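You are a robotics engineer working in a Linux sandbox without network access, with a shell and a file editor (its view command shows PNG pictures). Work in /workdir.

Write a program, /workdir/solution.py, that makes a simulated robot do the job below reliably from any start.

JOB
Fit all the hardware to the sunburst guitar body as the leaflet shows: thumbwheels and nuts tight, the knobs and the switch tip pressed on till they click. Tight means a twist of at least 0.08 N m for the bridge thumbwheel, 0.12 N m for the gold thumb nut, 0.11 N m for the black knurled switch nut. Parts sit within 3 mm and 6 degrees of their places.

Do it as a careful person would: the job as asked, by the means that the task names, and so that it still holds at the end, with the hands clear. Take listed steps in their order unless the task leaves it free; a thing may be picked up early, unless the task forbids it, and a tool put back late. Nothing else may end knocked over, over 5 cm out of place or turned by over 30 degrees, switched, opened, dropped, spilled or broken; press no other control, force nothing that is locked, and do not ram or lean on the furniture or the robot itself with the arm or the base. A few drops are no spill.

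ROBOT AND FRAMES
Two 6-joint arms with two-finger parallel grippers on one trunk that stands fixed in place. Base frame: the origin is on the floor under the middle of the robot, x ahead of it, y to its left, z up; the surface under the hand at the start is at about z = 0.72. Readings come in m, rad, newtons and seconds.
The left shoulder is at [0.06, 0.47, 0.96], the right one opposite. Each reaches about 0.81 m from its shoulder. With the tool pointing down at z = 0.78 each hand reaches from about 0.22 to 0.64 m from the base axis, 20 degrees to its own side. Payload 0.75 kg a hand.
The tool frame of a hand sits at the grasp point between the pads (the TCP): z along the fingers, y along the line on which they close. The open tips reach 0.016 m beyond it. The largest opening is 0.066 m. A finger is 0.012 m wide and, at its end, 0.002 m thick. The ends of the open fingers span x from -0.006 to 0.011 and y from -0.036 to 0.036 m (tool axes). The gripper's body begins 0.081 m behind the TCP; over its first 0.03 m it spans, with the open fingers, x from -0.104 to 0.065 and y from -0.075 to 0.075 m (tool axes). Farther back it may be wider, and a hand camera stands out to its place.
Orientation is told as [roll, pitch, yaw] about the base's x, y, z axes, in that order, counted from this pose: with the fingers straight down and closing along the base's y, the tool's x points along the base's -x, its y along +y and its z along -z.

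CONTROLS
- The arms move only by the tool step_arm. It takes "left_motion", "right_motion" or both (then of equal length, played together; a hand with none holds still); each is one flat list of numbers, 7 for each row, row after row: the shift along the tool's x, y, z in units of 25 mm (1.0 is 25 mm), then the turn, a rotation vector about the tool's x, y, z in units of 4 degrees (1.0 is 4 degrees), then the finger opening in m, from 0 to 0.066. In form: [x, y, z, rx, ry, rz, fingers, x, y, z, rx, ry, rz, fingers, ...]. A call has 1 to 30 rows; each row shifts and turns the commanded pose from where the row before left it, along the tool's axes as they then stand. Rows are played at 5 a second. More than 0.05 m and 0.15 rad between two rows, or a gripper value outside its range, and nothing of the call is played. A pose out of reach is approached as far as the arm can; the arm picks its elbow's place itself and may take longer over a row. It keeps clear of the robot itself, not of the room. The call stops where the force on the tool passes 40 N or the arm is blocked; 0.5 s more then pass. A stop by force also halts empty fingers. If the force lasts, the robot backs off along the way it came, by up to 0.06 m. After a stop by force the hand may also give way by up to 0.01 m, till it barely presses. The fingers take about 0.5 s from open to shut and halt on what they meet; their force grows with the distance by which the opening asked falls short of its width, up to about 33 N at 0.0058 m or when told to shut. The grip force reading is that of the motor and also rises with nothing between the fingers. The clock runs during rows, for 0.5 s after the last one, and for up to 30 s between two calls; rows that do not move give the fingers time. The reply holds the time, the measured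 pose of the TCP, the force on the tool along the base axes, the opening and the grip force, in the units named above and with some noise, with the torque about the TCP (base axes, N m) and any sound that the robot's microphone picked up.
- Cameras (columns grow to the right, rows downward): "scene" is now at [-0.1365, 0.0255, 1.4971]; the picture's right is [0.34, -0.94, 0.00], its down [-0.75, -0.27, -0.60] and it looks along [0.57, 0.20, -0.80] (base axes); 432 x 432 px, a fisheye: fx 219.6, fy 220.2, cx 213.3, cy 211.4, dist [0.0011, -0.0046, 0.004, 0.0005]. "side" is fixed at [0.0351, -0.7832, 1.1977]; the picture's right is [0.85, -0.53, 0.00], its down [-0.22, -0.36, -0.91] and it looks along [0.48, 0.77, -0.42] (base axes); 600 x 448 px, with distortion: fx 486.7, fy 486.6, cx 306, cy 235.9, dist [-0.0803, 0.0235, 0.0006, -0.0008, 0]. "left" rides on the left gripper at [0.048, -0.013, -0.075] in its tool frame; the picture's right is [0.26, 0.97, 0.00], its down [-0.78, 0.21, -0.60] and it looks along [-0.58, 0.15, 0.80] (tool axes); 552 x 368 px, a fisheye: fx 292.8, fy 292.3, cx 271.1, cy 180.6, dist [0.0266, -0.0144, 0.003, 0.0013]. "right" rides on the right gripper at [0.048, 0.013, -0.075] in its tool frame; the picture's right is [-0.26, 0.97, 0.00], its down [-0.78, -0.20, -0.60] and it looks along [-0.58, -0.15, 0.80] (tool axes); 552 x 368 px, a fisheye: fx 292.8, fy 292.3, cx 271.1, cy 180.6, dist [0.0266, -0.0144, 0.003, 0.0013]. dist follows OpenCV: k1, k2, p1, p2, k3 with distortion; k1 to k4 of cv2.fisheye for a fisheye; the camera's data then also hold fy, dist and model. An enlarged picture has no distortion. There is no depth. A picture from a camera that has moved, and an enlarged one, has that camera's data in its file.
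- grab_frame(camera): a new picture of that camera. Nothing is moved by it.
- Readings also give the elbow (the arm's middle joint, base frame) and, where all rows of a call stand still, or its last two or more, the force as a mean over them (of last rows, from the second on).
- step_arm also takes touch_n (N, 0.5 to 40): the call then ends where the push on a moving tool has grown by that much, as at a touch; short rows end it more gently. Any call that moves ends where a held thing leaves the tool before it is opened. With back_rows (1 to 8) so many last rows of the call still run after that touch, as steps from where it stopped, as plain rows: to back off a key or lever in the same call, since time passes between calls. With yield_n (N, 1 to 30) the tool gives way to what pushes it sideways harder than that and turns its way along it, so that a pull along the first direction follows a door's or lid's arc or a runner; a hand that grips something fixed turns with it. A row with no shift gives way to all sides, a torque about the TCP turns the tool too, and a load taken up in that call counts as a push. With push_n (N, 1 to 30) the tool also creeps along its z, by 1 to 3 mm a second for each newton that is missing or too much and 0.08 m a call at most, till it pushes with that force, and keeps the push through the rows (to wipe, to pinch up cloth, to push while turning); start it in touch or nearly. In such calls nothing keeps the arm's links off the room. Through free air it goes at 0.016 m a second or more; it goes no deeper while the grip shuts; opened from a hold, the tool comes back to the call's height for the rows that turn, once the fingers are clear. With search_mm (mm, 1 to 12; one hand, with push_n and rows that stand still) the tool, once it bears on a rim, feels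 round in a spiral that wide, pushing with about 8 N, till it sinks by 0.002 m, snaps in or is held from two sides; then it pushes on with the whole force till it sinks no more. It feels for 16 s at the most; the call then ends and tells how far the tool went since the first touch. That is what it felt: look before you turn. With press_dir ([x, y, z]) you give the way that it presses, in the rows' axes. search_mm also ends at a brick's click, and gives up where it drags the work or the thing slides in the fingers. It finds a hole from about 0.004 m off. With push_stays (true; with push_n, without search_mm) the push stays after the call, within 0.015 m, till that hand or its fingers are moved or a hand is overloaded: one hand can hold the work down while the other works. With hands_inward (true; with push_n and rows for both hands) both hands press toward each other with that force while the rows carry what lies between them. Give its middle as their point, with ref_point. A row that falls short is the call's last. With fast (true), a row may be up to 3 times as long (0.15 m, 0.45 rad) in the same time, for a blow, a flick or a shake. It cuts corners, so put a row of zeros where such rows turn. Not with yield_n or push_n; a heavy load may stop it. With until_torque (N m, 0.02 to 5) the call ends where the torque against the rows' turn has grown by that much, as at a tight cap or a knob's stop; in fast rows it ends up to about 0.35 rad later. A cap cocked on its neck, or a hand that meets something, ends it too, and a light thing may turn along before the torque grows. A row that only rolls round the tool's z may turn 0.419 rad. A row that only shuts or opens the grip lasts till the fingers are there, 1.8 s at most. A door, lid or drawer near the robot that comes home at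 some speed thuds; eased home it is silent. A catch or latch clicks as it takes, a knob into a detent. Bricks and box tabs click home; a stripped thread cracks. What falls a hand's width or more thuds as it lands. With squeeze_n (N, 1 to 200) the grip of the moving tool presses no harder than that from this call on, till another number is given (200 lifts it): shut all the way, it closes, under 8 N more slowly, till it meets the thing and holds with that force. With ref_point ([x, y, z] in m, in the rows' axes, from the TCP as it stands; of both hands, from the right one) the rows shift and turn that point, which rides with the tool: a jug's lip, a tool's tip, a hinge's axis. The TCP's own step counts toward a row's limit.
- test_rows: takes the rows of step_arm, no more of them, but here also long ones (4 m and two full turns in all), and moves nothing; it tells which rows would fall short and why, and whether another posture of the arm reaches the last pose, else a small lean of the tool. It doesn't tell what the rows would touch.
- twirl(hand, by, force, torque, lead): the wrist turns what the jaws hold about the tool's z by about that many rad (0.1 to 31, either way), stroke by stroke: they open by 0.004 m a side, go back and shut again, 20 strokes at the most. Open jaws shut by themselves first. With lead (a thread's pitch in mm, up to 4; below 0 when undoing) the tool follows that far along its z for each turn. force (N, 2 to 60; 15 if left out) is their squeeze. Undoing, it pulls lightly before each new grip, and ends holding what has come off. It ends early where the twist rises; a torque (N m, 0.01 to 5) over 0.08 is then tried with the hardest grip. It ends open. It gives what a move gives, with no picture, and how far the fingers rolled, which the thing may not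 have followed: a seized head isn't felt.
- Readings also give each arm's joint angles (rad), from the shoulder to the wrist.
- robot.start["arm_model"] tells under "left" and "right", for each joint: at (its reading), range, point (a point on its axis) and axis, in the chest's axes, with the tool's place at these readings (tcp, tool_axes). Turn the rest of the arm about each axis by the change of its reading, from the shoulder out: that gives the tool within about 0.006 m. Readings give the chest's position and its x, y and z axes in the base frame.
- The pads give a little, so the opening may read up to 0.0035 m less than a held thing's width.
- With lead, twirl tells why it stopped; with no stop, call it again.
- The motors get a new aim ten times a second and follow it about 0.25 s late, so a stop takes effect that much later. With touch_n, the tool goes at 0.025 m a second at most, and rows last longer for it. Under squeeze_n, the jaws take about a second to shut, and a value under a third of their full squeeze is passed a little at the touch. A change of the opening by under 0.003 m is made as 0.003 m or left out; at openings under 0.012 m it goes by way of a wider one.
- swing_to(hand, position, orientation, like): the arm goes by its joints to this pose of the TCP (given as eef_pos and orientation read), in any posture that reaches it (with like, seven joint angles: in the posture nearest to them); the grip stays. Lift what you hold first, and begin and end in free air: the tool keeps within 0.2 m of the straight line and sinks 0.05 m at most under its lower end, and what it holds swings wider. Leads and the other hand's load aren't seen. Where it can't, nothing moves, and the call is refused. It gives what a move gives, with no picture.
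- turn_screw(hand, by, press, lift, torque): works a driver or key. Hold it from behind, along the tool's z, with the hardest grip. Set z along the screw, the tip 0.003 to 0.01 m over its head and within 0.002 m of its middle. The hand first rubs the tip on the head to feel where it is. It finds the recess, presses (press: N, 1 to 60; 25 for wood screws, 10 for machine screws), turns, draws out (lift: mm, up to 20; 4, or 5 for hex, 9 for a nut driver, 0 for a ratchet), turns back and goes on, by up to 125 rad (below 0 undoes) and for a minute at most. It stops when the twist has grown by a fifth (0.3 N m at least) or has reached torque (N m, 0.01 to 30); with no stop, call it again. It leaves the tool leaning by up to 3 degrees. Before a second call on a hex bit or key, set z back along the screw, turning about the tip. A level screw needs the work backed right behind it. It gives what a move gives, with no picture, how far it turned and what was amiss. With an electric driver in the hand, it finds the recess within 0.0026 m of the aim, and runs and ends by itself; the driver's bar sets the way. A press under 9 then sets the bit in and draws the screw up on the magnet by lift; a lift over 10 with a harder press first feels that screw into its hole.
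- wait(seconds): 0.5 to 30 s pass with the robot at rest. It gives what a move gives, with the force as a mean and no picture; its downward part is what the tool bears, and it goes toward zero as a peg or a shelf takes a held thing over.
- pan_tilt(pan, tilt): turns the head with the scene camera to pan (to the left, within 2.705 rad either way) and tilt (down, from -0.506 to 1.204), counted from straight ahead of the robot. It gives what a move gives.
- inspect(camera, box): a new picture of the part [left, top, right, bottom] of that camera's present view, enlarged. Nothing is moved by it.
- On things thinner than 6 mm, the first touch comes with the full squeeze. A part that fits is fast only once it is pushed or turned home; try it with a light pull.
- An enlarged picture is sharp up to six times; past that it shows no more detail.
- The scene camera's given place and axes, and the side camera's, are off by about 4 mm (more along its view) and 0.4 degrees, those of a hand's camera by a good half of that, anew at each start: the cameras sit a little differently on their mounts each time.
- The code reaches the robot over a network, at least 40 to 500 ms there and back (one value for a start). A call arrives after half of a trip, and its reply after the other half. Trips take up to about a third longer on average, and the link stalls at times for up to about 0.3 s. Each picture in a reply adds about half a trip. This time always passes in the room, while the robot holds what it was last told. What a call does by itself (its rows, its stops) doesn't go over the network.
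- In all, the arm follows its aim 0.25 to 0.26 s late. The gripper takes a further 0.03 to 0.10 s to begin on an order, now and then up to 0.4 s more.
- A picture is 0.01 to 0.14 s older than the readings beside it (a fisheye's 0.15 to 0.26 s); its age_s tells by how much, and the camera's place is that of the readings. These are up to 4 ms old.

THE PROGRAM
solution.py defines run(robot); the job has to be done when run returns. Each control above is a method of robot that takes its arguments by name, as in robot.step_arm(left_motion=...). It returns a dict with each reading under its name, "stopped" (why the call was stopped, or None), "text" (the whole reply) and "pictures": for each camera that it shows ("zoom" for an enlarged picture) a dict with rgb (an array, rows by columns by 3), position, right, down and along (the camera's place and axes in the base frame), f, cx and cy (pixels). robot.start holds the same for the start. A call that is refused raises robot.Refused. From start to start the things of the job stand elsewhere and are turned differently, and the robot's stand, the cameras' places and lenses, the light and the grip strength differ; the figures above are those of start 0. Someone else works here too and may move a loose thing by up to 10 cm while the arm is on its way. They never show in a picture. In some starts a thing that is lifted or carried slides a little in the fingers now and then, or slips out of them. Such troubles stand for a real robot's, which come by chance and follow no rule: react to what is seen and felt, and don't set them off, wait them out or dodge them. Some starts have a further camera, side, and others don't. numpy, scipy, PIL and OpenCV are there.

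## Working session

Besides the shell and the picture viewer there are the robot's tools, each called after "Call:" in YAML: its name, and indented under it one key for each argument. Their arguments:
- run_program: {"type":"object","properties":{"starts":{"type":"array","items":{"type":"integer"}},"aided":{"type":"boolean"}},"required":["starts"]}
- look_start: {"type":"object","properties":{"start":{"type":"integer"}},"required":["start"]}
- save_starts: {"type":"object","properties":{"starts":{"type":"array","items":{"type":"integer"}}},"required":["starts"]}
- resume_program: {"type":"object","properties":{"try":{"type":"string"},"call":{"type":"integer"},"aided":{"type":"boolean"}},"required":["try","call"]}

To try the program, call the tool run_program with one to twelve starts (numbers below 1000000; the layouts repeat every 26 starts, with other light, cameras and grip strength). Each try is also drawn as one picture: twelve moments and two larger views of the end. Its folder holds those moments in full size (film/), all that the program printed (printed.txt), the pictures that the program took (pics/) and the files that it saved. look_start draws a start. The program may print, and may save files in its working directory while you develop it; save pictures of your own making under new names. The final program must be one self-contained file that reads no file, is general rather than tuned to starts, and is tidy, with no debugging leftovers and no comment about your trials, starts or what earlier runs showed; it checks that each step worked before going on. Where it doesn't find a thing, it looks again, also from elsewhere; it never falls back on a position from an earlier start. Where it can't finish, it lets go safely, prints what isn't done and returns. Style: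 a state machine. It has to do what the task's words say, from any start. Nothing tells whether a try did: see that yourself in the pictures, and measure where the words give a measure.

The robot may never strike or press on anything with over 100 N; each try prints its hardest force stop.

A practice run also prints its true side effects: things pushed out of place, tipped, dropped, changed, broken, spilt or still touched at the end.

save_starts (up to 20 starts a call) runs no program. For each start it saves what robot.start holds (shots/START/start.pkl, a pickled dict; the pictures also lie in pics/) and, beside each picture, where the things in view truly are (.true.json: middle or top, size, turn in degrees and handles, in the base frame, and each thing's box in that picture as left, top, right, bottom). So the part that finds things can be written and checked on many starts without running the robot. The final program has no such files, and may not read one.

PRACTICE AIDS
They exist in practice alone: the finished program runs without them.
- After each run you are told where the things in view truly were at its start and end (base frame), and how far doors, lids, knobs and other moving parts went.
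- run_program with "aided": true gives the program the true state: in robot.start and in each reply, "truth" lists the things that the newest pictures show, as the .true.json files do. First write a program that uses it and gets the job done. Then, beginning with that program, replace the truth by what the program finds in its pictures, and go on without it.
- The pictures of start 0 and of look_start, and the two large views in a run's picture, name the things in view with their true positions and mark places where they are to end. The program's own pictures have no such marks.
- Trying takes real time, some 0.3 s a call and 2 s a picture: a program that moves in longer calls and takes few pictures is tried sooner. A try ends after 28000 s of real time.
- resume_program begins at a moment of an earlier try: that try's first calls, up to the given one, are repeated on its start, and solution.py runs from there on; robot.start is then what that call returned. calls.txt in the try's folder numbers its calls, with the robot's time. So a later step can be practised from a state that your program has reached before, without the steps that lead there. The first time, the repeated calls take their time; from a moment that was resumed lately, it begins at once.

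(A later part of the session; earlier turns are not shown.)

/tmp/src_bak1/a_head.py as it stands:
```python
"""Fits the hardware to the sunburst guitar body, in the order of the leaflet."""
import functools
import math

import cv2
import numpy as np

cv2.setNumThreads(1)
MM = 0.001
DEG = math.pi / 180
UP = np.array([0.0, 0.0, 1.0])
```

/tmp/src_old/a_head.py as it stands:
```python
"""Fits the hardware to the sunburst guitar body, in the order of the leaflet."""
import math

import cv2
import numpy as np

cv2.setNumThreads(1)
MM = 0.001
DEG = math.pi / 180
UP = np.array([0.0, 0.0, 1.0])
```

```bash
cd /workdir; wc -l src/*.py; cat src/a_head.py src/b_geometry.py
```

```text
   16 src/a_head.py
  134 src/b_geometry.py
  184 src/c_shape.py
  297 src/d_models.py
  266 src/e_vision.py
  259 src/f_world.py
  142 src/g_arm.py
  235 src/h_find.py
   71 src/i_survey.py
  253 src/j_plan.py
  100 src/k_handle.py
   45 src/y_debug.py
 2002 total
"""Fits the hardware to the sunburst guitar body, in the order of the leaflet."""
import enum
import functools
import math

import cv2
import numpy as np

cv2.setNumThreads(1)
MM = 0.001
DEG = math.pi / 180
UP = np.array([0.0, 0.0, 1.0])


class Mishap(Exception):
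    """Something did not go as planned."""


# ---------------------------------------------------------------- geometry

def unit(v):
    return v / (np.linalg.norm(v, axis=-1, keepdims=True) + 1e-12)


def dot(a, b):
    return (a * b).sum(-1)


def wrap(angle, period=2 * math.pi):
    return (angle + period / 2) % period - period / 2


def rot(vector):
    return cv2.Rodrigues(np.array(vector, float))[0]


def rot_y(angle):
    c, s = math.cos(angle), math.sin(angle)
    return np.array([[c, 0, s], [0, 1, 0], [-s, 0, c]])


def rot_z(angle):
    c, s = math.cos(angle), math.sin(angle)
    return np.array([[c, -s, 0], [s, c, 0], [0, 0, 1]])


def rotvec(R):
    v = np.array([R[2, 1] - R[1, 2], R[0, 2] - R[2, 0], R[1, 0] - R[0, 1]]) / 2
    s, c = math.sqrt(v @ v), (R[0, 0] + R[1, 1] + R[2, 2] - 1) / 2
    if c < -0.9:
        return cv2.Rodrigues(np.ascontiguousarray(R[:3, :3]))[0].ravel()
    return v * math.atan2(s, c) / s if s > 1e-12 else v


def pose(R=None, p=None):
    T = np.eye(4)
    if R is not None:
        T[:3, :3] = R
    if p is not None:
        T[:3, 3] = p
    return T


def shift(x=0.0, y=0.0, z=0.0):
    return pose(p=(x, y, z))


def raised(T, height):
    return shift(z=height) @ T


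def turned_about(T, point, vector):
    return pose(rot(vector), point) @ shift(*-point) @ T


def inv(T):
    return pose(T[:3, :3].T, -T[:3, 3] @ T[:3, :3])


def carry(T, points):
    return points @ T[:3, :3].T + T[:3, 3]


def nudge(x):
    """The pose for a shift and a rotation vector."""
    return pose(rot(x[3:]), x[:3])


def apart(a, b):
    """Shift and rotation vector from pose a to pose b, in the frame they are given in."""
    return np.r_[b[:3, 3] - a[:3, 3], rotvec(b[:3, :3] @ a[:3, :3].T)]


def between(a, b, share):
    d = apart(a, b) * share
    return pose(rot(d[3:]) @ a[:3, :3], a[:3, 3] + d[:3])


def heading(T):
    return math.atan2(T[1, 0] - T[0, 1], T[0, 0] + T[1, 1])


def lean(T):
    return math.acos(min(1.0, max(-1.0, T[2, 2])))


def spread(shifts, turns):
    """A covariance from the standard deviations of three shifts (mm) and three turns (degrees)."""
    return np.diag(np.r_[np.ones(3) * shifts * MM, np.ones(3) * turns * DEG] ** 2)


class Chain:
    """Closed-form kinematics of one arm: waist, shoulder, elbow and a three-axis wrist."""

    def __init__(self, model, chest):
        joints = [0, 1, 3, 4, 5, 6]
        points = np.array(model["point"])[joints] + chest
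        self.shoulder = points[1]
        self.upper = np.linalg.norm(points[2] - points[1])
        self.fore = np.linalg.norm(points[4] - points[2])
        self.hand = np.linalg.norm(np.array(model["tcp"]) + chest - points[4])
        self.kink = math.atan2(0.05955, 0.3)
        self.range = np.array(model["range"])[joints]

    def forward(self, q):
        waist, a, b = rot_z(q[0]), q[1] + self.kink, q[1] + q[2]
        wrist = waist @ (self.upper * math.sin(a) + self.fore * math.sin(b), 0,
                         self.upper * math.cos(a) + self.fore * math.cos(b))
        R = waist @ rot_y(b) @ rot_z(q[3]) @ rot_y(q[4]) @ rot_z(q[5])
        return pose(R, self.shoulder + wrist + self.hand * R[:, 2])

    def wrist(self, T):
        """The wrist as seen from the shoulder, for one pose of the tool or many."""
        return T[..., :3, 3] - self.hand * T[..., :3, 2] - self.shoulder

    def stretch(self, T):
        return np.linalg.norm(self.wrist(T), axis=-1)

    def inverse(self, T):
        """Joint angles for one pose of the tool or many; beyond its reach the arm is stretched."""
        x, y, z = np.moveaxis(self.wrist(T), -1, 0)
        out, waist = np.hypot(x, y), np.arctan2(y, x)
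        cosine = (out * out + z * z - self.upper ** 2 - self.fore ** 2) / (2 * self.upper * self.fore)
        bend = np.arccos(np.clip(cosine, -1, 0.9999))
        a = np.arctan2(out, z) - np.arctan2(self.fore * np.sin(bend), self.upper + self.fore * np.cos(bend))
        c, s, cw, sw = (turn(angle)[..., None] for angle in (a + bend, waist) for turn in (np.cos, np.sin))
        level, across = cw * T[..., 0, :3] + sw * T[..., 1, :3], cw * T[..., 1, :3] - sw * T[..., 0, :3]
        under, along = c * level - s * T[..., 2, :3], s * level + c * T[..., 2, :3]
        return np.stack([waist, a - self.kink, bend + self.kink, np.arctan2(across[..., 2], under[..., 2]),
                         np.arccos(np.clip(along[..., 2], -1, 1)), np.arctan2(along[..., 1], -along[..., 0])], -1)
```

```bash
cd /workdir; cat src/c_shape.py src/d_models.py
```

```text
# ---------------------------------------------------------------- shapes

def box_core(half_x, half_y, at=(0, 0)):
    half = np.maximum((half_x, half_y), 0.001)
    return np.array([(1, -1), (1, 1), (-1, 1), (-1, -1)]) * half + at


def polygon_core(radius, sides, at=(0, 0), turn=0.0):
    a = turn + np.arange(sides) * 2 * math.pi / sides
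    return np.c_[np.cos(a), np.sin(a)] * radius + at


def side_normals(core):
    side = unit(np.roll(core, -1, 0) - core)
    return np.c_[side[:, 1], -side[:, 0]]


def outline(core, corner, step):
    """Points, outward normals and lengths along a convex polygon that is grown by a radius."""
    normals, rows = side_normals(core), []
    for before, normal, a, b in zip(np.roll(normals, 1, 0), normals, core, np.roll(core, -1, 0)):
        first = math.atan2(before[1], before[0])
        sweep = wrap(math.atan2(normal[1], normal[0]) - first)
        if corner > 0.6:
            count = max(round(corner * sweep / step), round(sweep / 0.4), 1)
            for angle in first + (np.arange(count) + 0.5) / count * sweep:
                n = np.array([math.cos(angle), math.sin(angle)])
                rows.append(np.r_[a + corner * n, n, corner * sweep / count])
        length = np.linalg.norm(b - a)
        count = round(length / step)
        rows += [np.r_[a + (b - a) * (i + 0.5) / count + corner * normal, normal, length / count]
                 for i in range(count)]
    return np.array(rows)


class Shape:
    """A rigid thing: the edges that pictures show, convex solids, and coloured patches.

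    It is described in mm and kept in m. An edge sample holds its point, tangent, the normals of the
    faces on both sides, the radius that rounds it, its length, and the colour step across it if known.
    """

    def __init__(self, step=1.0):
        self.step = step
        self.edges = np.zeros((0, 17))
        self.patches = np.zeros((0, 8))
        self.solids = []

    def add_edges(self, points, tangents, a, b, radius, length, contrast):
        rows = np.zeros((len(points), 17))
        rows[:, 0:3], rows[:, 3:6], rows[:, 6:9], rows[:, 9:12] = points * MM, tangents, a, b
        rows[:, 12], rows[:, 13], rows[:, 14:] = radius * MM, length * MM, contrast
        self.edges = np.vstack([self.edges, rows])

    def line(self, start, end, a, b, radius=0.0, contrast=0.0):
        start, end = np.array(start, float), np.array(end, float)
        length = np.linalg.norm(end - start)
        count = max(1, round(length / self.step))
        points = start + (end - start) * (np.arange(count)[:, None] + 0.5) / count
        self.add_edges(points, unit(end - start), unit(np.array(a, float)), unit(np.array(b, float)),
                       radius, length / count, contrast)

    def rim(self, path, z, facing=1, radius=0.0, flat=False, contrast=0.0):
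        """A level edge along an outline: of an upper (1) or lower (-1) face, or drawn flat on it."""
        out = np.c_[path[:, 2:4], np.zeros(len(path))]
        points = np.c_[path[:, :2], np.full(len(path), z - facing * radius)] - radius * out
        self.add_edges(points, np.cross(out, UP), facing * UP, facing * UP if flat else out,
                       radius, path[:, 4], contrast)

    def mark(self, core, corner, z, contrast=0.0, facing=1):
        self.rim(outline(core, corner, self.step), z, facing, flat=True, contrast=contrast)

    def circle(self, radius, z, at=(0, 0), contrast=0.0, facing=1):
        self.mark(box_core(0, 0, at), radius, z, contrast, facing)

    def solid(self, core, corner, low, high):
        normals = side_normals(core)
        if corner > 0.6:
            normals = polygon_core(1, 16 if corner > 4 else 8)
        reach = (core @ normals.T).max(0) + corner * math.cos(math.pi / len(normals))
        planes = np.vstack([np.c_[normals, np.zeros(len(normals)), reach], (0, 0, 1, high), (0, 0, -1, -low)])
        self.solids.append(planes * (1, 1, 1, MM))

    def paint(self, points, normals, area, colour):
        rows = np.zeros((len(points), 8))
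        rows[:, :3], rows[:, 3:6], rows[:, 6], rows[:, 7] = points * MM, normals, area * MM ** 2, colour
        self.patches = np.vstack([self.patches, rows])

    def paint_level(self, core, corner, z, colour, hole=None, facing=1):
        """Patches on a level face, without those in a hole given as core and corner."""
        pitch = 1.6 * self.step
        low, high = core.min(0) - corner, core.max(0) + corner
        count = np.maximum(np.round((high - low) / pitch), 1)
        cell = (high - low) / count
        grid = low + (np.indices(count.astype(int)).reshape(2, -1).T + 0.5) * cell
        keep = self.covers(core, corner, grid)
        if hole:
            keep &= ~self.covers(*hole, grid)
        self.paint(np.c_[grid[keep], np.full(keep.sum(), z)], facing * UP, cell.prod(), colour)

    @staticmethod
    def covers(core, corner, points):
        normals = np.vstack([side_normals(core), polygon_core(1, 16)])
        return (points @ normals.T < (core @ normals.T).max(0) + corner).all(1)

    def prism(self, core, corner, low, high, side=None, top=None, rounding=0.0, chamfer=0.0, foot=True, hole=None,
              mirror=False):
        """An upright prism with the colours of its side and top; its upper rim is rounded or chamfered.

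        A side that mirrors the ground hardly stands out from it, so its edges count for less.
        """
        path, shoulder = outline(core, corner, self.step), high - rounding - chamfer
        if chamfer:
            for size, z, inner in ((corner, shoulder, False), (corner - chamfer, high, True)):
                bevel = outline(core, size, self.step)
                out = np.c_[bevel[:, 2:4], np.zeros(len(bevel))]
                self.add_edges(np.c_[bevel[:, :2], np.full(len(bevel), z)], np.cross(out, UP), unit(out + UP),
                               UP if inner else out, 0, bevel[:, 4] * (0.35 if mirror and not inner else 1), 0)
        else:
            self.rim(path, high, 1, rounding)
        upper = len(self.edges)
        if foot:
            self.rim(path, low, -1)
        normals = np.c_[side_normals(core), np.zeros(len(core))]
        for point, a, b in zip(core, np.roll(normals, 1, 0), normals):
            if shoulder - low > 1.2:
                self.line((*point, low), (*point, shoulder), a, b, corner)
        self.edges[upper:, 13] *= 0.35 if mirror else 1
        self.solid(core, corner, low, shoulder)
        if shoulder < high - 0.5:
            self.solid(core, corner - chamfer - 0.35 * rounding, shoulder, high - 0.3 * rounding)
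        if side is not None:
            path = outline(core, corner, 1.6 * self.step)
            count = max(1, round((high - low) / (1.6 * self.step)))
            for z in low + (np.arange(count) + 0.5) / count * (high - low - 0.4 * rounding):
                self.paint(np.c_[path[:, :2], np.full(len(path), z)], np.c_[path[:, 2:4], 0 * path[:, 0]],
                           path[:, 4] * (high - low) / count, side)
        if top is not None:
            self.paint_level(core, corner - 0.4 * rounding, high, top, hole)

    def cylinder(self, radius, low, high, side=None, top=None, at=(0, 0), **options):
        self.prism(box_core(0, 0, at), radius, low, high, side, top, **options)

    def block(self, half_x, half_y, corner, low, high, side=None, top=None, at=(0, 0), **options):
        self.prism(box_core(half_x - corner, half_y - corner, at), corner, low, high, side, top, **options)


class Solids:
    """Convex solids gathered in one frame, to test points and lines of sight against."""

    def __init__(self):
        self.planes, self.starts = np.zeros((0, 4)), []

    def add(self, solids, T, margin=0.0):
        for planes in solids:
            normals = planes[:, :3] @ T[:3, :3].T
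            self.starts.append(len(self.planes))
            self.planes = np.vstack([self.planes, np.c_[normals, planes[:, 3] + normals @ T[:3, 3] + margin]])
        return self

    def joined(self, other):
        both = Solids()
        both.planes = np.vstack([self.planes, other.planes])
        both.starts = self.starts + [start + len(self.planes) for start in other.starts]
        return both

    def distance(self, points):
        """A lower bound of each point's distance from the solids, negative inside them."""
        if not self.starts:
            return np.ones(len(points))
        return np.maximum.reduceat(points @ self.planes[:, :3].T - self.planes[:, 3], self.starts, 1).min(1)

    def hide(self, points):
        """Which points are hidden from the origin."""
        if not self.starts or not len(points):
            return np.zeros(len(points), bool)
        planes = self.planes.astype(np.float32)
        along = points.astype(np.float32) @ planes[:, :3].T
        cut = planes[:, 3] / np.where(along == 0, 1e-12, along)
        enter = np.maximum.reduceat(np.where(along < 0, cut, 0), self.starts, 1)
        leave = np.minimum.reduceat(np.where(along >= 0, cut, 1), self.starts, 1)
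        return (enter < np.minimum(leave, 1 - 0.3 * MM / np.linalg.norm(points, axis=1)[:, None])).any(1)


# ---------------------------------------------------------------- models (mm)

WOOD, FELT, LACQUER, DARK, CREAM, GOLD, STEEL, AMBER, WHITE, COPPER = range(10)
COLOURS = {WOOD: ((0.33, 0.78, 0.05), (0.2, 0.3, 0.5)), FELT: ((0.05, 0.05, -0.2), (0.2, 0.3, 0.5)),
           LACQUER: ((1.25, 0.8, -0.1), (0.45, 0.7, 0.5)), DARK: ((0.15, 0.3, -0.23), (0.15, 0.27, 0.17)),
           CREAM: ((0.11, 0.47, 0.18), (0.11, 0.17, 0.11)), GOLD: ((0.55, 1.55, -0.1), (0.25, 0.42, 0.25)),
           STEEL: ((0.16, 0.36, 0.0), (0.15, 0.28, 0.3)), AMBER: ((0.66, 1.45, -0.03), (0.17, 0.33, 0.15)),
           WHITE: ((0.06, 0.21, 0.21), (0.11, 0.17, 0.11)), COPPER: ((0.62, 0.77, -0.19), (0.17, 0.22, 0.14))}
WOOD_RGB = np.array([198.0, 145.0, 87.0])


def colour_likeness(f, colour):
    mean, width = COLOURS[colour]
    off = (f - np.float32(mean)) / np.float32(width)
    return np.exp(-0.5 * dot(off, off)) - 0.3


BOARD_HALF, MAT_HALF, BOARD_THICK, MAT_THICK = (175, 450), (165, 235), 9, 2
NEAR_EDGE = 0.2
BODY_TOP, BODY_OFFSET, PEG_HEIGHT = 44.7, (0, 6), 8
BODY_OUTLINE = np.array([
    (-59.7, 222.6), (-77.0, 218.1), (-94.1, 212.6), (-110.1, 204.3), (-125.2, 194.2), (-138.5, 181.7),
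    (-149.7, 167.3), (-157.8, 150.9), (-163.1, 133.5), (-165.0, 115.5), (-163.9, 97.1), (-160.3, 78.9),
    (-154.0, 61.4), (-146.8, 44.1), (-138.2, 27.6), (-129.6, 11.7), (-120.6, -4.6), (-110.0, -19.4),
    (-105.7, -37.5), (-111.1, -55.5), (-117.4, -72.9), (-120.2, -91.4), (-126.9, -108.5), (-135.3, -125.5),
    (-134.5, -144.5), (-130.6, -163.3), (-119.0, -178.4), (-103.1, -189.3), (-81.6, -186.4), (-69.4, -169.2),
    (-61.8, -151.3), (-55.2, -136.4), (-43.7, -128.7), (-28.5, -141.0), (-9.4, -146.0), (9.0, -145.3),
    (27.0, -145.8), (45.1, -143.0), (59.7, -150.3), (69.7, -166.8), (75.2, -184.5), (79.4, -201.9),
    (83.9, -219.5), (90.0, -235.3), (110.5, -245.8), (127.5, -230.2), (135.6, -211.6), (139.6, -192.9),
    (140.9, -174.1), (140.0, -155.3), (137.1, -136.9), (132.0, -119.1), (125.4, -101.8), (119.0, -84.7),
    (113.4, -67.1), (110.6, -49.2), (112.7, -32.0), (117.9, -15.5), (125.4, 0.5), (133.9, 16.6),
    (142.5, 33.0), (150.5, 50.0), (157.5, 67.6), (162.6, 86.0), (165.6, 104.9), (166.1, 124.1),
    (163.8, 143.0), (156.8, 161.9), (140.4, 170.0), (124.7, 165.6), (106.0, 161.7), (86.3, 164.8),
    (69.9, 174.6), (55.9, 186.8), (42.6, 199.2), (28.2, 211.1), (11.9, 219.9), (-5.7, 224.1),
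    (-23.8, 225.7), (-41.9, 224.7)])
CAVITIES = ((0, 46.1, 35.5, 19.45), (0, 0, 33.3, 8.1), (0, -46.1, 35.5, 19.45), (0, -106.4, 25, 30))
CAVITY_DEPTH = 14
JACK_HOLE = (-88.7, 186.3)
POSTS = ((-37.1, 102.0), (37.1, 102.0))
STUDS = ((-41.1, 149.2), (41.1, 149.2))
POTS = ((-88.1, 48.0), (-92.3, 118.8), (-133.5, 75.3), (-131.7, 145.9))
SWITCH = (86.2, -90.9)
ROUND = box_core(0, 0)


def hull_core(points):
    hull = cv2.approxPolyDP(cv2.convexHull(np.float32(points)), 3.0, True)[:, 0].astype(float)
    return hull if cv2.contourArea(np.float32(hull), True) > 0 else hull[::-1]


def depth_in_body(points):
    return np.array([cv2.pointPolygonTest(np.float32(BODY_OUTLINE), (float(x), float(y)), True) for x, y in points])


def board_shape():
    """The work board with its mat; the origin is the middle of the board's top."""
    shape = Shape(step=6.0)
    shape.mark(box_core(*BOARD_HALF), 0, 0, contrast=(0, 0.3, 1))
    shape.mark(box_core(*MAT_HALF), 0, MAT_THICK, contrast=(0, -0.3, -1))
    shape.edges[:, 14:] *= -1
    shape.solid(box_core(*BOARD_HALF), 0, -BOARD_THICK, 0)
    grid = np.mgrid[-160:161:32, -430:431:22].reshape(2, -1).T.astype(float)
    for colour, where in ((WOOD, abs(grid[:, 1]) > MAT_HALF[1] + 8), (FELT, abs(grid[:, 1]) < MAT_HALF[1] - 8)):
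        shape.paint(np.c_[grid[where], np.full(where.sum(), 2)], UP, 32 * 22, colour)
    return shape


def body_shape():
    """The bare guitar body; the origin is the middle of the narrow cavity, on the top."""
    shape = Shape(step=2.5)
    ring = BODY_OUTLINE
    for _ in range(2):
        middle = (9 * (ring + np.roll(ring, -1, 0)) - np.roll(ring, 1, 0) - np.roll(ring, -2, 0)) / 16
        ring = np.stack([ring, middle], 1).reshape(-1, 2)
    along = np.roll(ring, -1, 0) - np.roll(ring, 1, 0)
    shape.rim(np.c_[ring, unit(along)[:, ::-1] * (1, -1), np.linalg.norm(along, axis=1) / 2], 0, 1, 6.0,
              contrast=(-0.3, 0, 1))
    for x, y, half_x, half_y in CAVITIES:
        shape.mark(box_core(half_x, half_y, (x, y)), 0, 0, contrast=(1, 0.3, 0))
    shape.circle(7.25, 0, JACK_HOLE, contrast=(0.5, 0.3, 1))
    grid = np.mgrid[-160:161:20, -240:221:20].reshape(2, -1).T.astype(float)
    grid = grid[(depth_in_body(grid) > 22) & ((abs(grid[:, 0]) > 40) | (grid[:, 1] > 70))]
    shape.paint(np.c_[grid, np.zeros(len(grid))], UP, 400, LACQUER)
    return shape


def body_solids():
    shape = Shape()
    for spans in (((0, 17), (72, 80)), ((56, 73), (16, 17)), ((16, 38), (54, 57)), ((37, 55),)):
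        shape.solid(hull_core(np.vstack([BODY_OUTLINE[a:b] for a, b in spans])), 0, MAT_THICK - BODY_TOP, -0.5)
    return shape.solids


@functools.lru_cache(maxsize=None)
def body_relief(margin):
    """Heights of the body on a grid of 1 mm with the origin at (300, 300), grown sideways by a margin."""
    relief = np.full((600, 600), -2 * BODY_TOP, np.float32)
    cv2.fillPoly(relief, [np.int32(BODY_OUTLINE + 300.5)], 0)
    for x, y, half_x, half_y in CAVITIES:
        cv2.fillPoly(relief, [np.int32(box_core(half_x, half_y, (x, y)) + 300.5)], -CAVITY_DEPTH)
    return cv2.dilate(relief, np.ones((2 * margin + 1,) * 2, np.uint8)) * MM


def fittings_shape():
    """What stands on the bare body: posts, studs, pot shafts and the switch."""
    shape = Shape(step=1.0)
    for at in POSTS:
        shape.cylinder(4.5, 0, 1.8, at=at)
        shape.cylinder(2.5, 1.8, 8.1, at=at, foot=False)
        shape.cylinder(2.0, 8.1, 21.1, at=at, chamfer=0.8, foot=False)
    for at in STUDS:
        shape.cylinder(6.95, 0, 2.7, at=at)
        shape.cylinder(3.0, 2.7, 22.1, at=at, chamfer=1.0, foot=False)
    for at in POTS:
        shape.prism(polygon_core(6.6, 6, at), 0, 0, 1.4)
        shape.cylinder(3.0, 1.4, 13.2, at=at, chamfer=0.7, foot=False)
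    shape.cylinder(5.5, 0, 9.1, at=SWITCH, chamfer=1.0)
    shape.cylinder(2.0, 9.1, 23.1, at=SWITCH, chamfer=0.8, foot=False)
    return shape


def ring_nut_shape(radius, height, bore, side, top):
    shape = Shape(0.8)
    shape.cylinder(radius, 0, height, side, top, hole=(ROUND, bore), mirror=side is None)
    shape.circle(bore, height)
    return shape


def cap_nut_shape():
    shape = Shape(0.8)
    shape.cylinder(7.87, 0, 9, GOLD)
    shape.cylinder(7.4, 9, 10.2, GOLD, GOLD, foot=False)
    shape.circle(3.3, 0, facing=-1)
    return shape


def tip_shape():
    shape = Shape(0.7)
    shape.cylinder(5, 0, 17, CREAM, CREAM, rounding=4.7)
    return shape


def knob_shape(colour):
    shape = Shape(1.0)
    shape.cylinder(11.9, 0, 15.2, colour, colour, rounding=2.9, hole=(ROUND, 6))
    shape.circle(6, 15.3)
    shape.paint_level(ROUND, 6, 15.3, GOLD)
    shape.paint_level(ROUND, 11.9, 0, colour, facing=-1)
    return shape


def jack_shape():
    shape = Shape(1.0)
    shape.cylinder(7, 0, 18, STEEL)
    shape.cylinder(11, 18, 20, None, STEEL)
    shape.cylinder(7.5, 20, 28, STEEL, STEEL, foot=False)
    shape.circle(3.1, 28.2)
    return shape


def bridge_shape():
    shape = Shape(1.4)
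    shape.block(45, 7, 5.2, 0.9, 10.2, None, STEEL, chamfer=0.8, mirror=True)
    for end in (-1, 1):
        shape.circle(2.4, 10.2, (end * 37, 0))
    for i in range(6):
        shape.block(3.8, 2.35, 0.5, 10.2, 14, GOLD, GOLD, ((i - 2.5) * 10.4, 0), rounding=0.5, foot=False)
    return shape


def tailpiece_shape():
    shape = Shape(1.6)
    shape.block(52, 9.5, 7.2, 2, 12, GOLD, GOLD, chamfer=2)
    for end in (-1, 1):
        shape.circle(3.4, 12, (end * 41, 0))
    return shape


def ring_shape():
    shape = Shape(1.6)
    shape.block(44.3, 23.4, 0.6, 0, 8.3, CREAM, CREAM, rounding=0.5, hole=(box_core(35.9, 19.8), 0))
    shape.mark(box_core(34.4, 18.3), 1.5, 8.3)
    shape.solids = []
    for side in (-1, 1):
        shape.solid(box_core(44.3, 1.8, (0, side * 21.6)), 0, 0, 8.3)
        shape.solid(box_core(4.2, 23.4, (side * 40.1, 0)), 0, 0, 8.3)
        for end in (-1, 1):
            shape.circle(1.7, 8.6, (end * 40.1, side * 18))
    return shape


def twin_shape(colour):
    shape = Shape(1.8)
    shape.block(34.7, 18.3, 0.6, 0, 12.3, rounding=0.8, mirror=True)
    for side in (-1, 1):
        shape.block(35, 9.5, 9.2, 12.3, 26.7, colour, colour, (0, side * 9.5), chamfer=0.6)
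        for i in range(6):
            shape.circle(2.3, 27, ((i - 2.5) * 10, side * 9.5))
    return shape


def coil_shape():
    shape = Shape(1.5)
    shape.block(33, 7.8, 0.4, 0, 1.5, rounding=0.3)
    shape.block(32, 7.6, 7.3, 1.5, 24.2, COPPER)
    shape.block(33, 7.8, 0.4, 24.2, 26, None, DARK, rounding=0.3)
    for i in range(6):
        shape.circle(2.25, 26.4, ((i - 2.5) * 10, 0))
    return shape


def cover_shape():
    shape = Shape(1.5)
    shape.block(35.8, 10.65, 3.3, 0, 13.7, WHITE, WHITE, rounding=0.4)
    return shape


# Sections of a finger: z, then its extent in x, and in y from the tip's inner face.
FINGER = ((16.0, -1.8, 8.2, -0.07, 1.6), (-24.0, -16.0, 16.0, 3.9, 19.7), (-42.0, -23.0, 30.0, 5.7, 27.0))


@functools.lru_cache(maxsize=80)
def fingers_shape(gap):
    """Both fingers in the tool's axes, their tips a gap apart."""
    shape = Shape(step=1.0)
    for side in (1, -1):
        tip, root, base = ((np.array([(low, inner, z), (high, inner, z), (high, outer, z), (low, outer, z)])
                            + (0, gap / 2, 0)) * (1, side, 1) for z, low, high, inner, outer in FINGER)
        for near, far in ((tip, root), (root, base), (base, base - (0, 0, 39))):
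            normals = unit(np.cross(np.roll(near, -1, 0) - near, near - far)) * side
            shape.solids.append(np.vstack([np.c_[normals, dot(normals, near)], (0, 0, 1, near[0, 2]),
                                           (0, 0, -1, -far[0, 2])]) * (1, 1, 1, MM))
            for i in range(4 if near is tip else 0):
                shape.line(tip[i], root[i], normals[i - 1], normals[i], contrast=(0, 0, 1))
                shape.line(tip[i], tip[(i + 1) % 4], normals[i], UP, contrast=(0, 0, 1))
    return shape


class Kind:
    """A kind of part: its size, where the fingers take it, and the leans (degrees) in which it can lie."""

    def __init__(self, name, shape, half_x, half_y, height, grip_low, grip_width=None, leans=()):
        self.name, self.shape, self.leans = name, shape, np.array((0, *leans)) * DEG
        self.round = half_x == half_y
        self.half, self.height = np.array([half_x, half_y]) * MM, height * MM
        self.grip_low, self.grip_width = grip_low * MM, (grip_width or 2 * half_y) * MM
        self.middle = np.array([0, 0, self.height / 2])
        self.radius = math.hypot(half_x, height / 2) * MM
        bounds = Shape()
        bounds.solid(*((ROUND, half_x + 0.1) if self.round else (box_core(half_x, half_y), 0)), 0, height)
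        self.hull = bounds.solids[0]
        rim = polygon_core(half_x, 12) if self.round else box_core(half_x, half_y)
        self.corners = np.vstack([np.c_[rim, np.full(len(rim), z)] for z in (0, height)]) * MM
        edges = shape.edges[::2]
        a, b, rounded = edges[:, 6:9], edges[:, 9:12], edges[:, 12:13]
        skin = [edges[:, :3] + rounded * out for out in (a, b, unit(a + b))]
        self.skin = np.unique(np.vstack([*skin, np.zeros(3)]).round(4), axis=0)
        self.colour = np.bincount(shape.patches[:, 7].astype(int), shape.patches[:, 6]).argmax()

    def visible(self, cov):
        """A covariance of the part's pose without the spin, if that does not show."""
        keep = np.r_[np.ones(5), not self.round]
        return cov * np.outer(keep, keep)

    def unusual(self, leaning):
        """A handicap for a lean: the slenderer a part, the likelier it lies on its side."""
        odds = 0.12 * math.log(1.3 * self.half[0] * 2 / self.height)
        return max(0.0, odds if leaning > 0.8 else 0.05 if leaning > 0.2 else -3 * odds)


KINDS = {kind.name: kind for kind in (
    Kind("pickup ring", ring_shape(), 44.3, 23.4, 8.3, 1.8),
    Kind("cream pickup", twin_shape(CREAM), 35, 19, 26.7, 19.5),
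    Kind("black pickup", twin_shape(DARK), 35, 19, 26.7, 19.5),
    Kind("tailpiece", tailpiece_shape(), 52, 9.5, 12, 2.5),
    Kind("coil cover", cover_shape(), 35.8, 10.65, 13.7, 4),
    Kind("copper coil", coil_shape(), 33, 7.8, 26, 18),
    Kind("bridge", bridge_shape(), 45, 7, 14, 2),
    Kind("washer", ring_nut_shape(17, 1.6, 5.9, CREAM, CREAM), 17, 17, 1.6, -1.8),
    Kind("black knob", knob_shape(DARK), 11.9, 11.9, 15.2, 3, leans=(90, 180)),
    Kind("amber knob", knob_shape(AMBER), 11.9, 11.9, 15.2, 3, leans=(90, 180)),
    Kind("jack", jack_shape(), 11, 11, 28, 21.2, 15, leans=(77.5, 180)),
    Kind("thumb nut", cap_nut_shape(), 7.9, 7.9, 12, 2, leans=(90, 180)),
    Kind("switch nut", ring_nut_shape(8.15, 6, 5.8, DARK, DARK), 8.15, 8.15, 6, 1.3, leans=(90,)),
    Kind("thumbwheel", ring_nut_shape(9.05, 6.1, 2.8, None, STEEL), 9.05, 9.05, 6.1, 1.3, leans=(90,)),
    Kind("switch tip", tip_shape(), 5, 5, 17, 3, leans=(90,)))}
COUNTS = {name: 1 + (name in ("pickup ring", "black knob", "amber knob", "thumb nut", "thumbwheel")) for name in KINDS}


class Part:
    """A piece of hardware. Its pose is kept in the frame of what bears it: board, body or a hand."""

    def __init__(self, kind, parent, local, find):
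        self.kind, self.parent, self.local, self.find = kind, parent, local, find
        self.fitted, self.quality = False, 0.0
```

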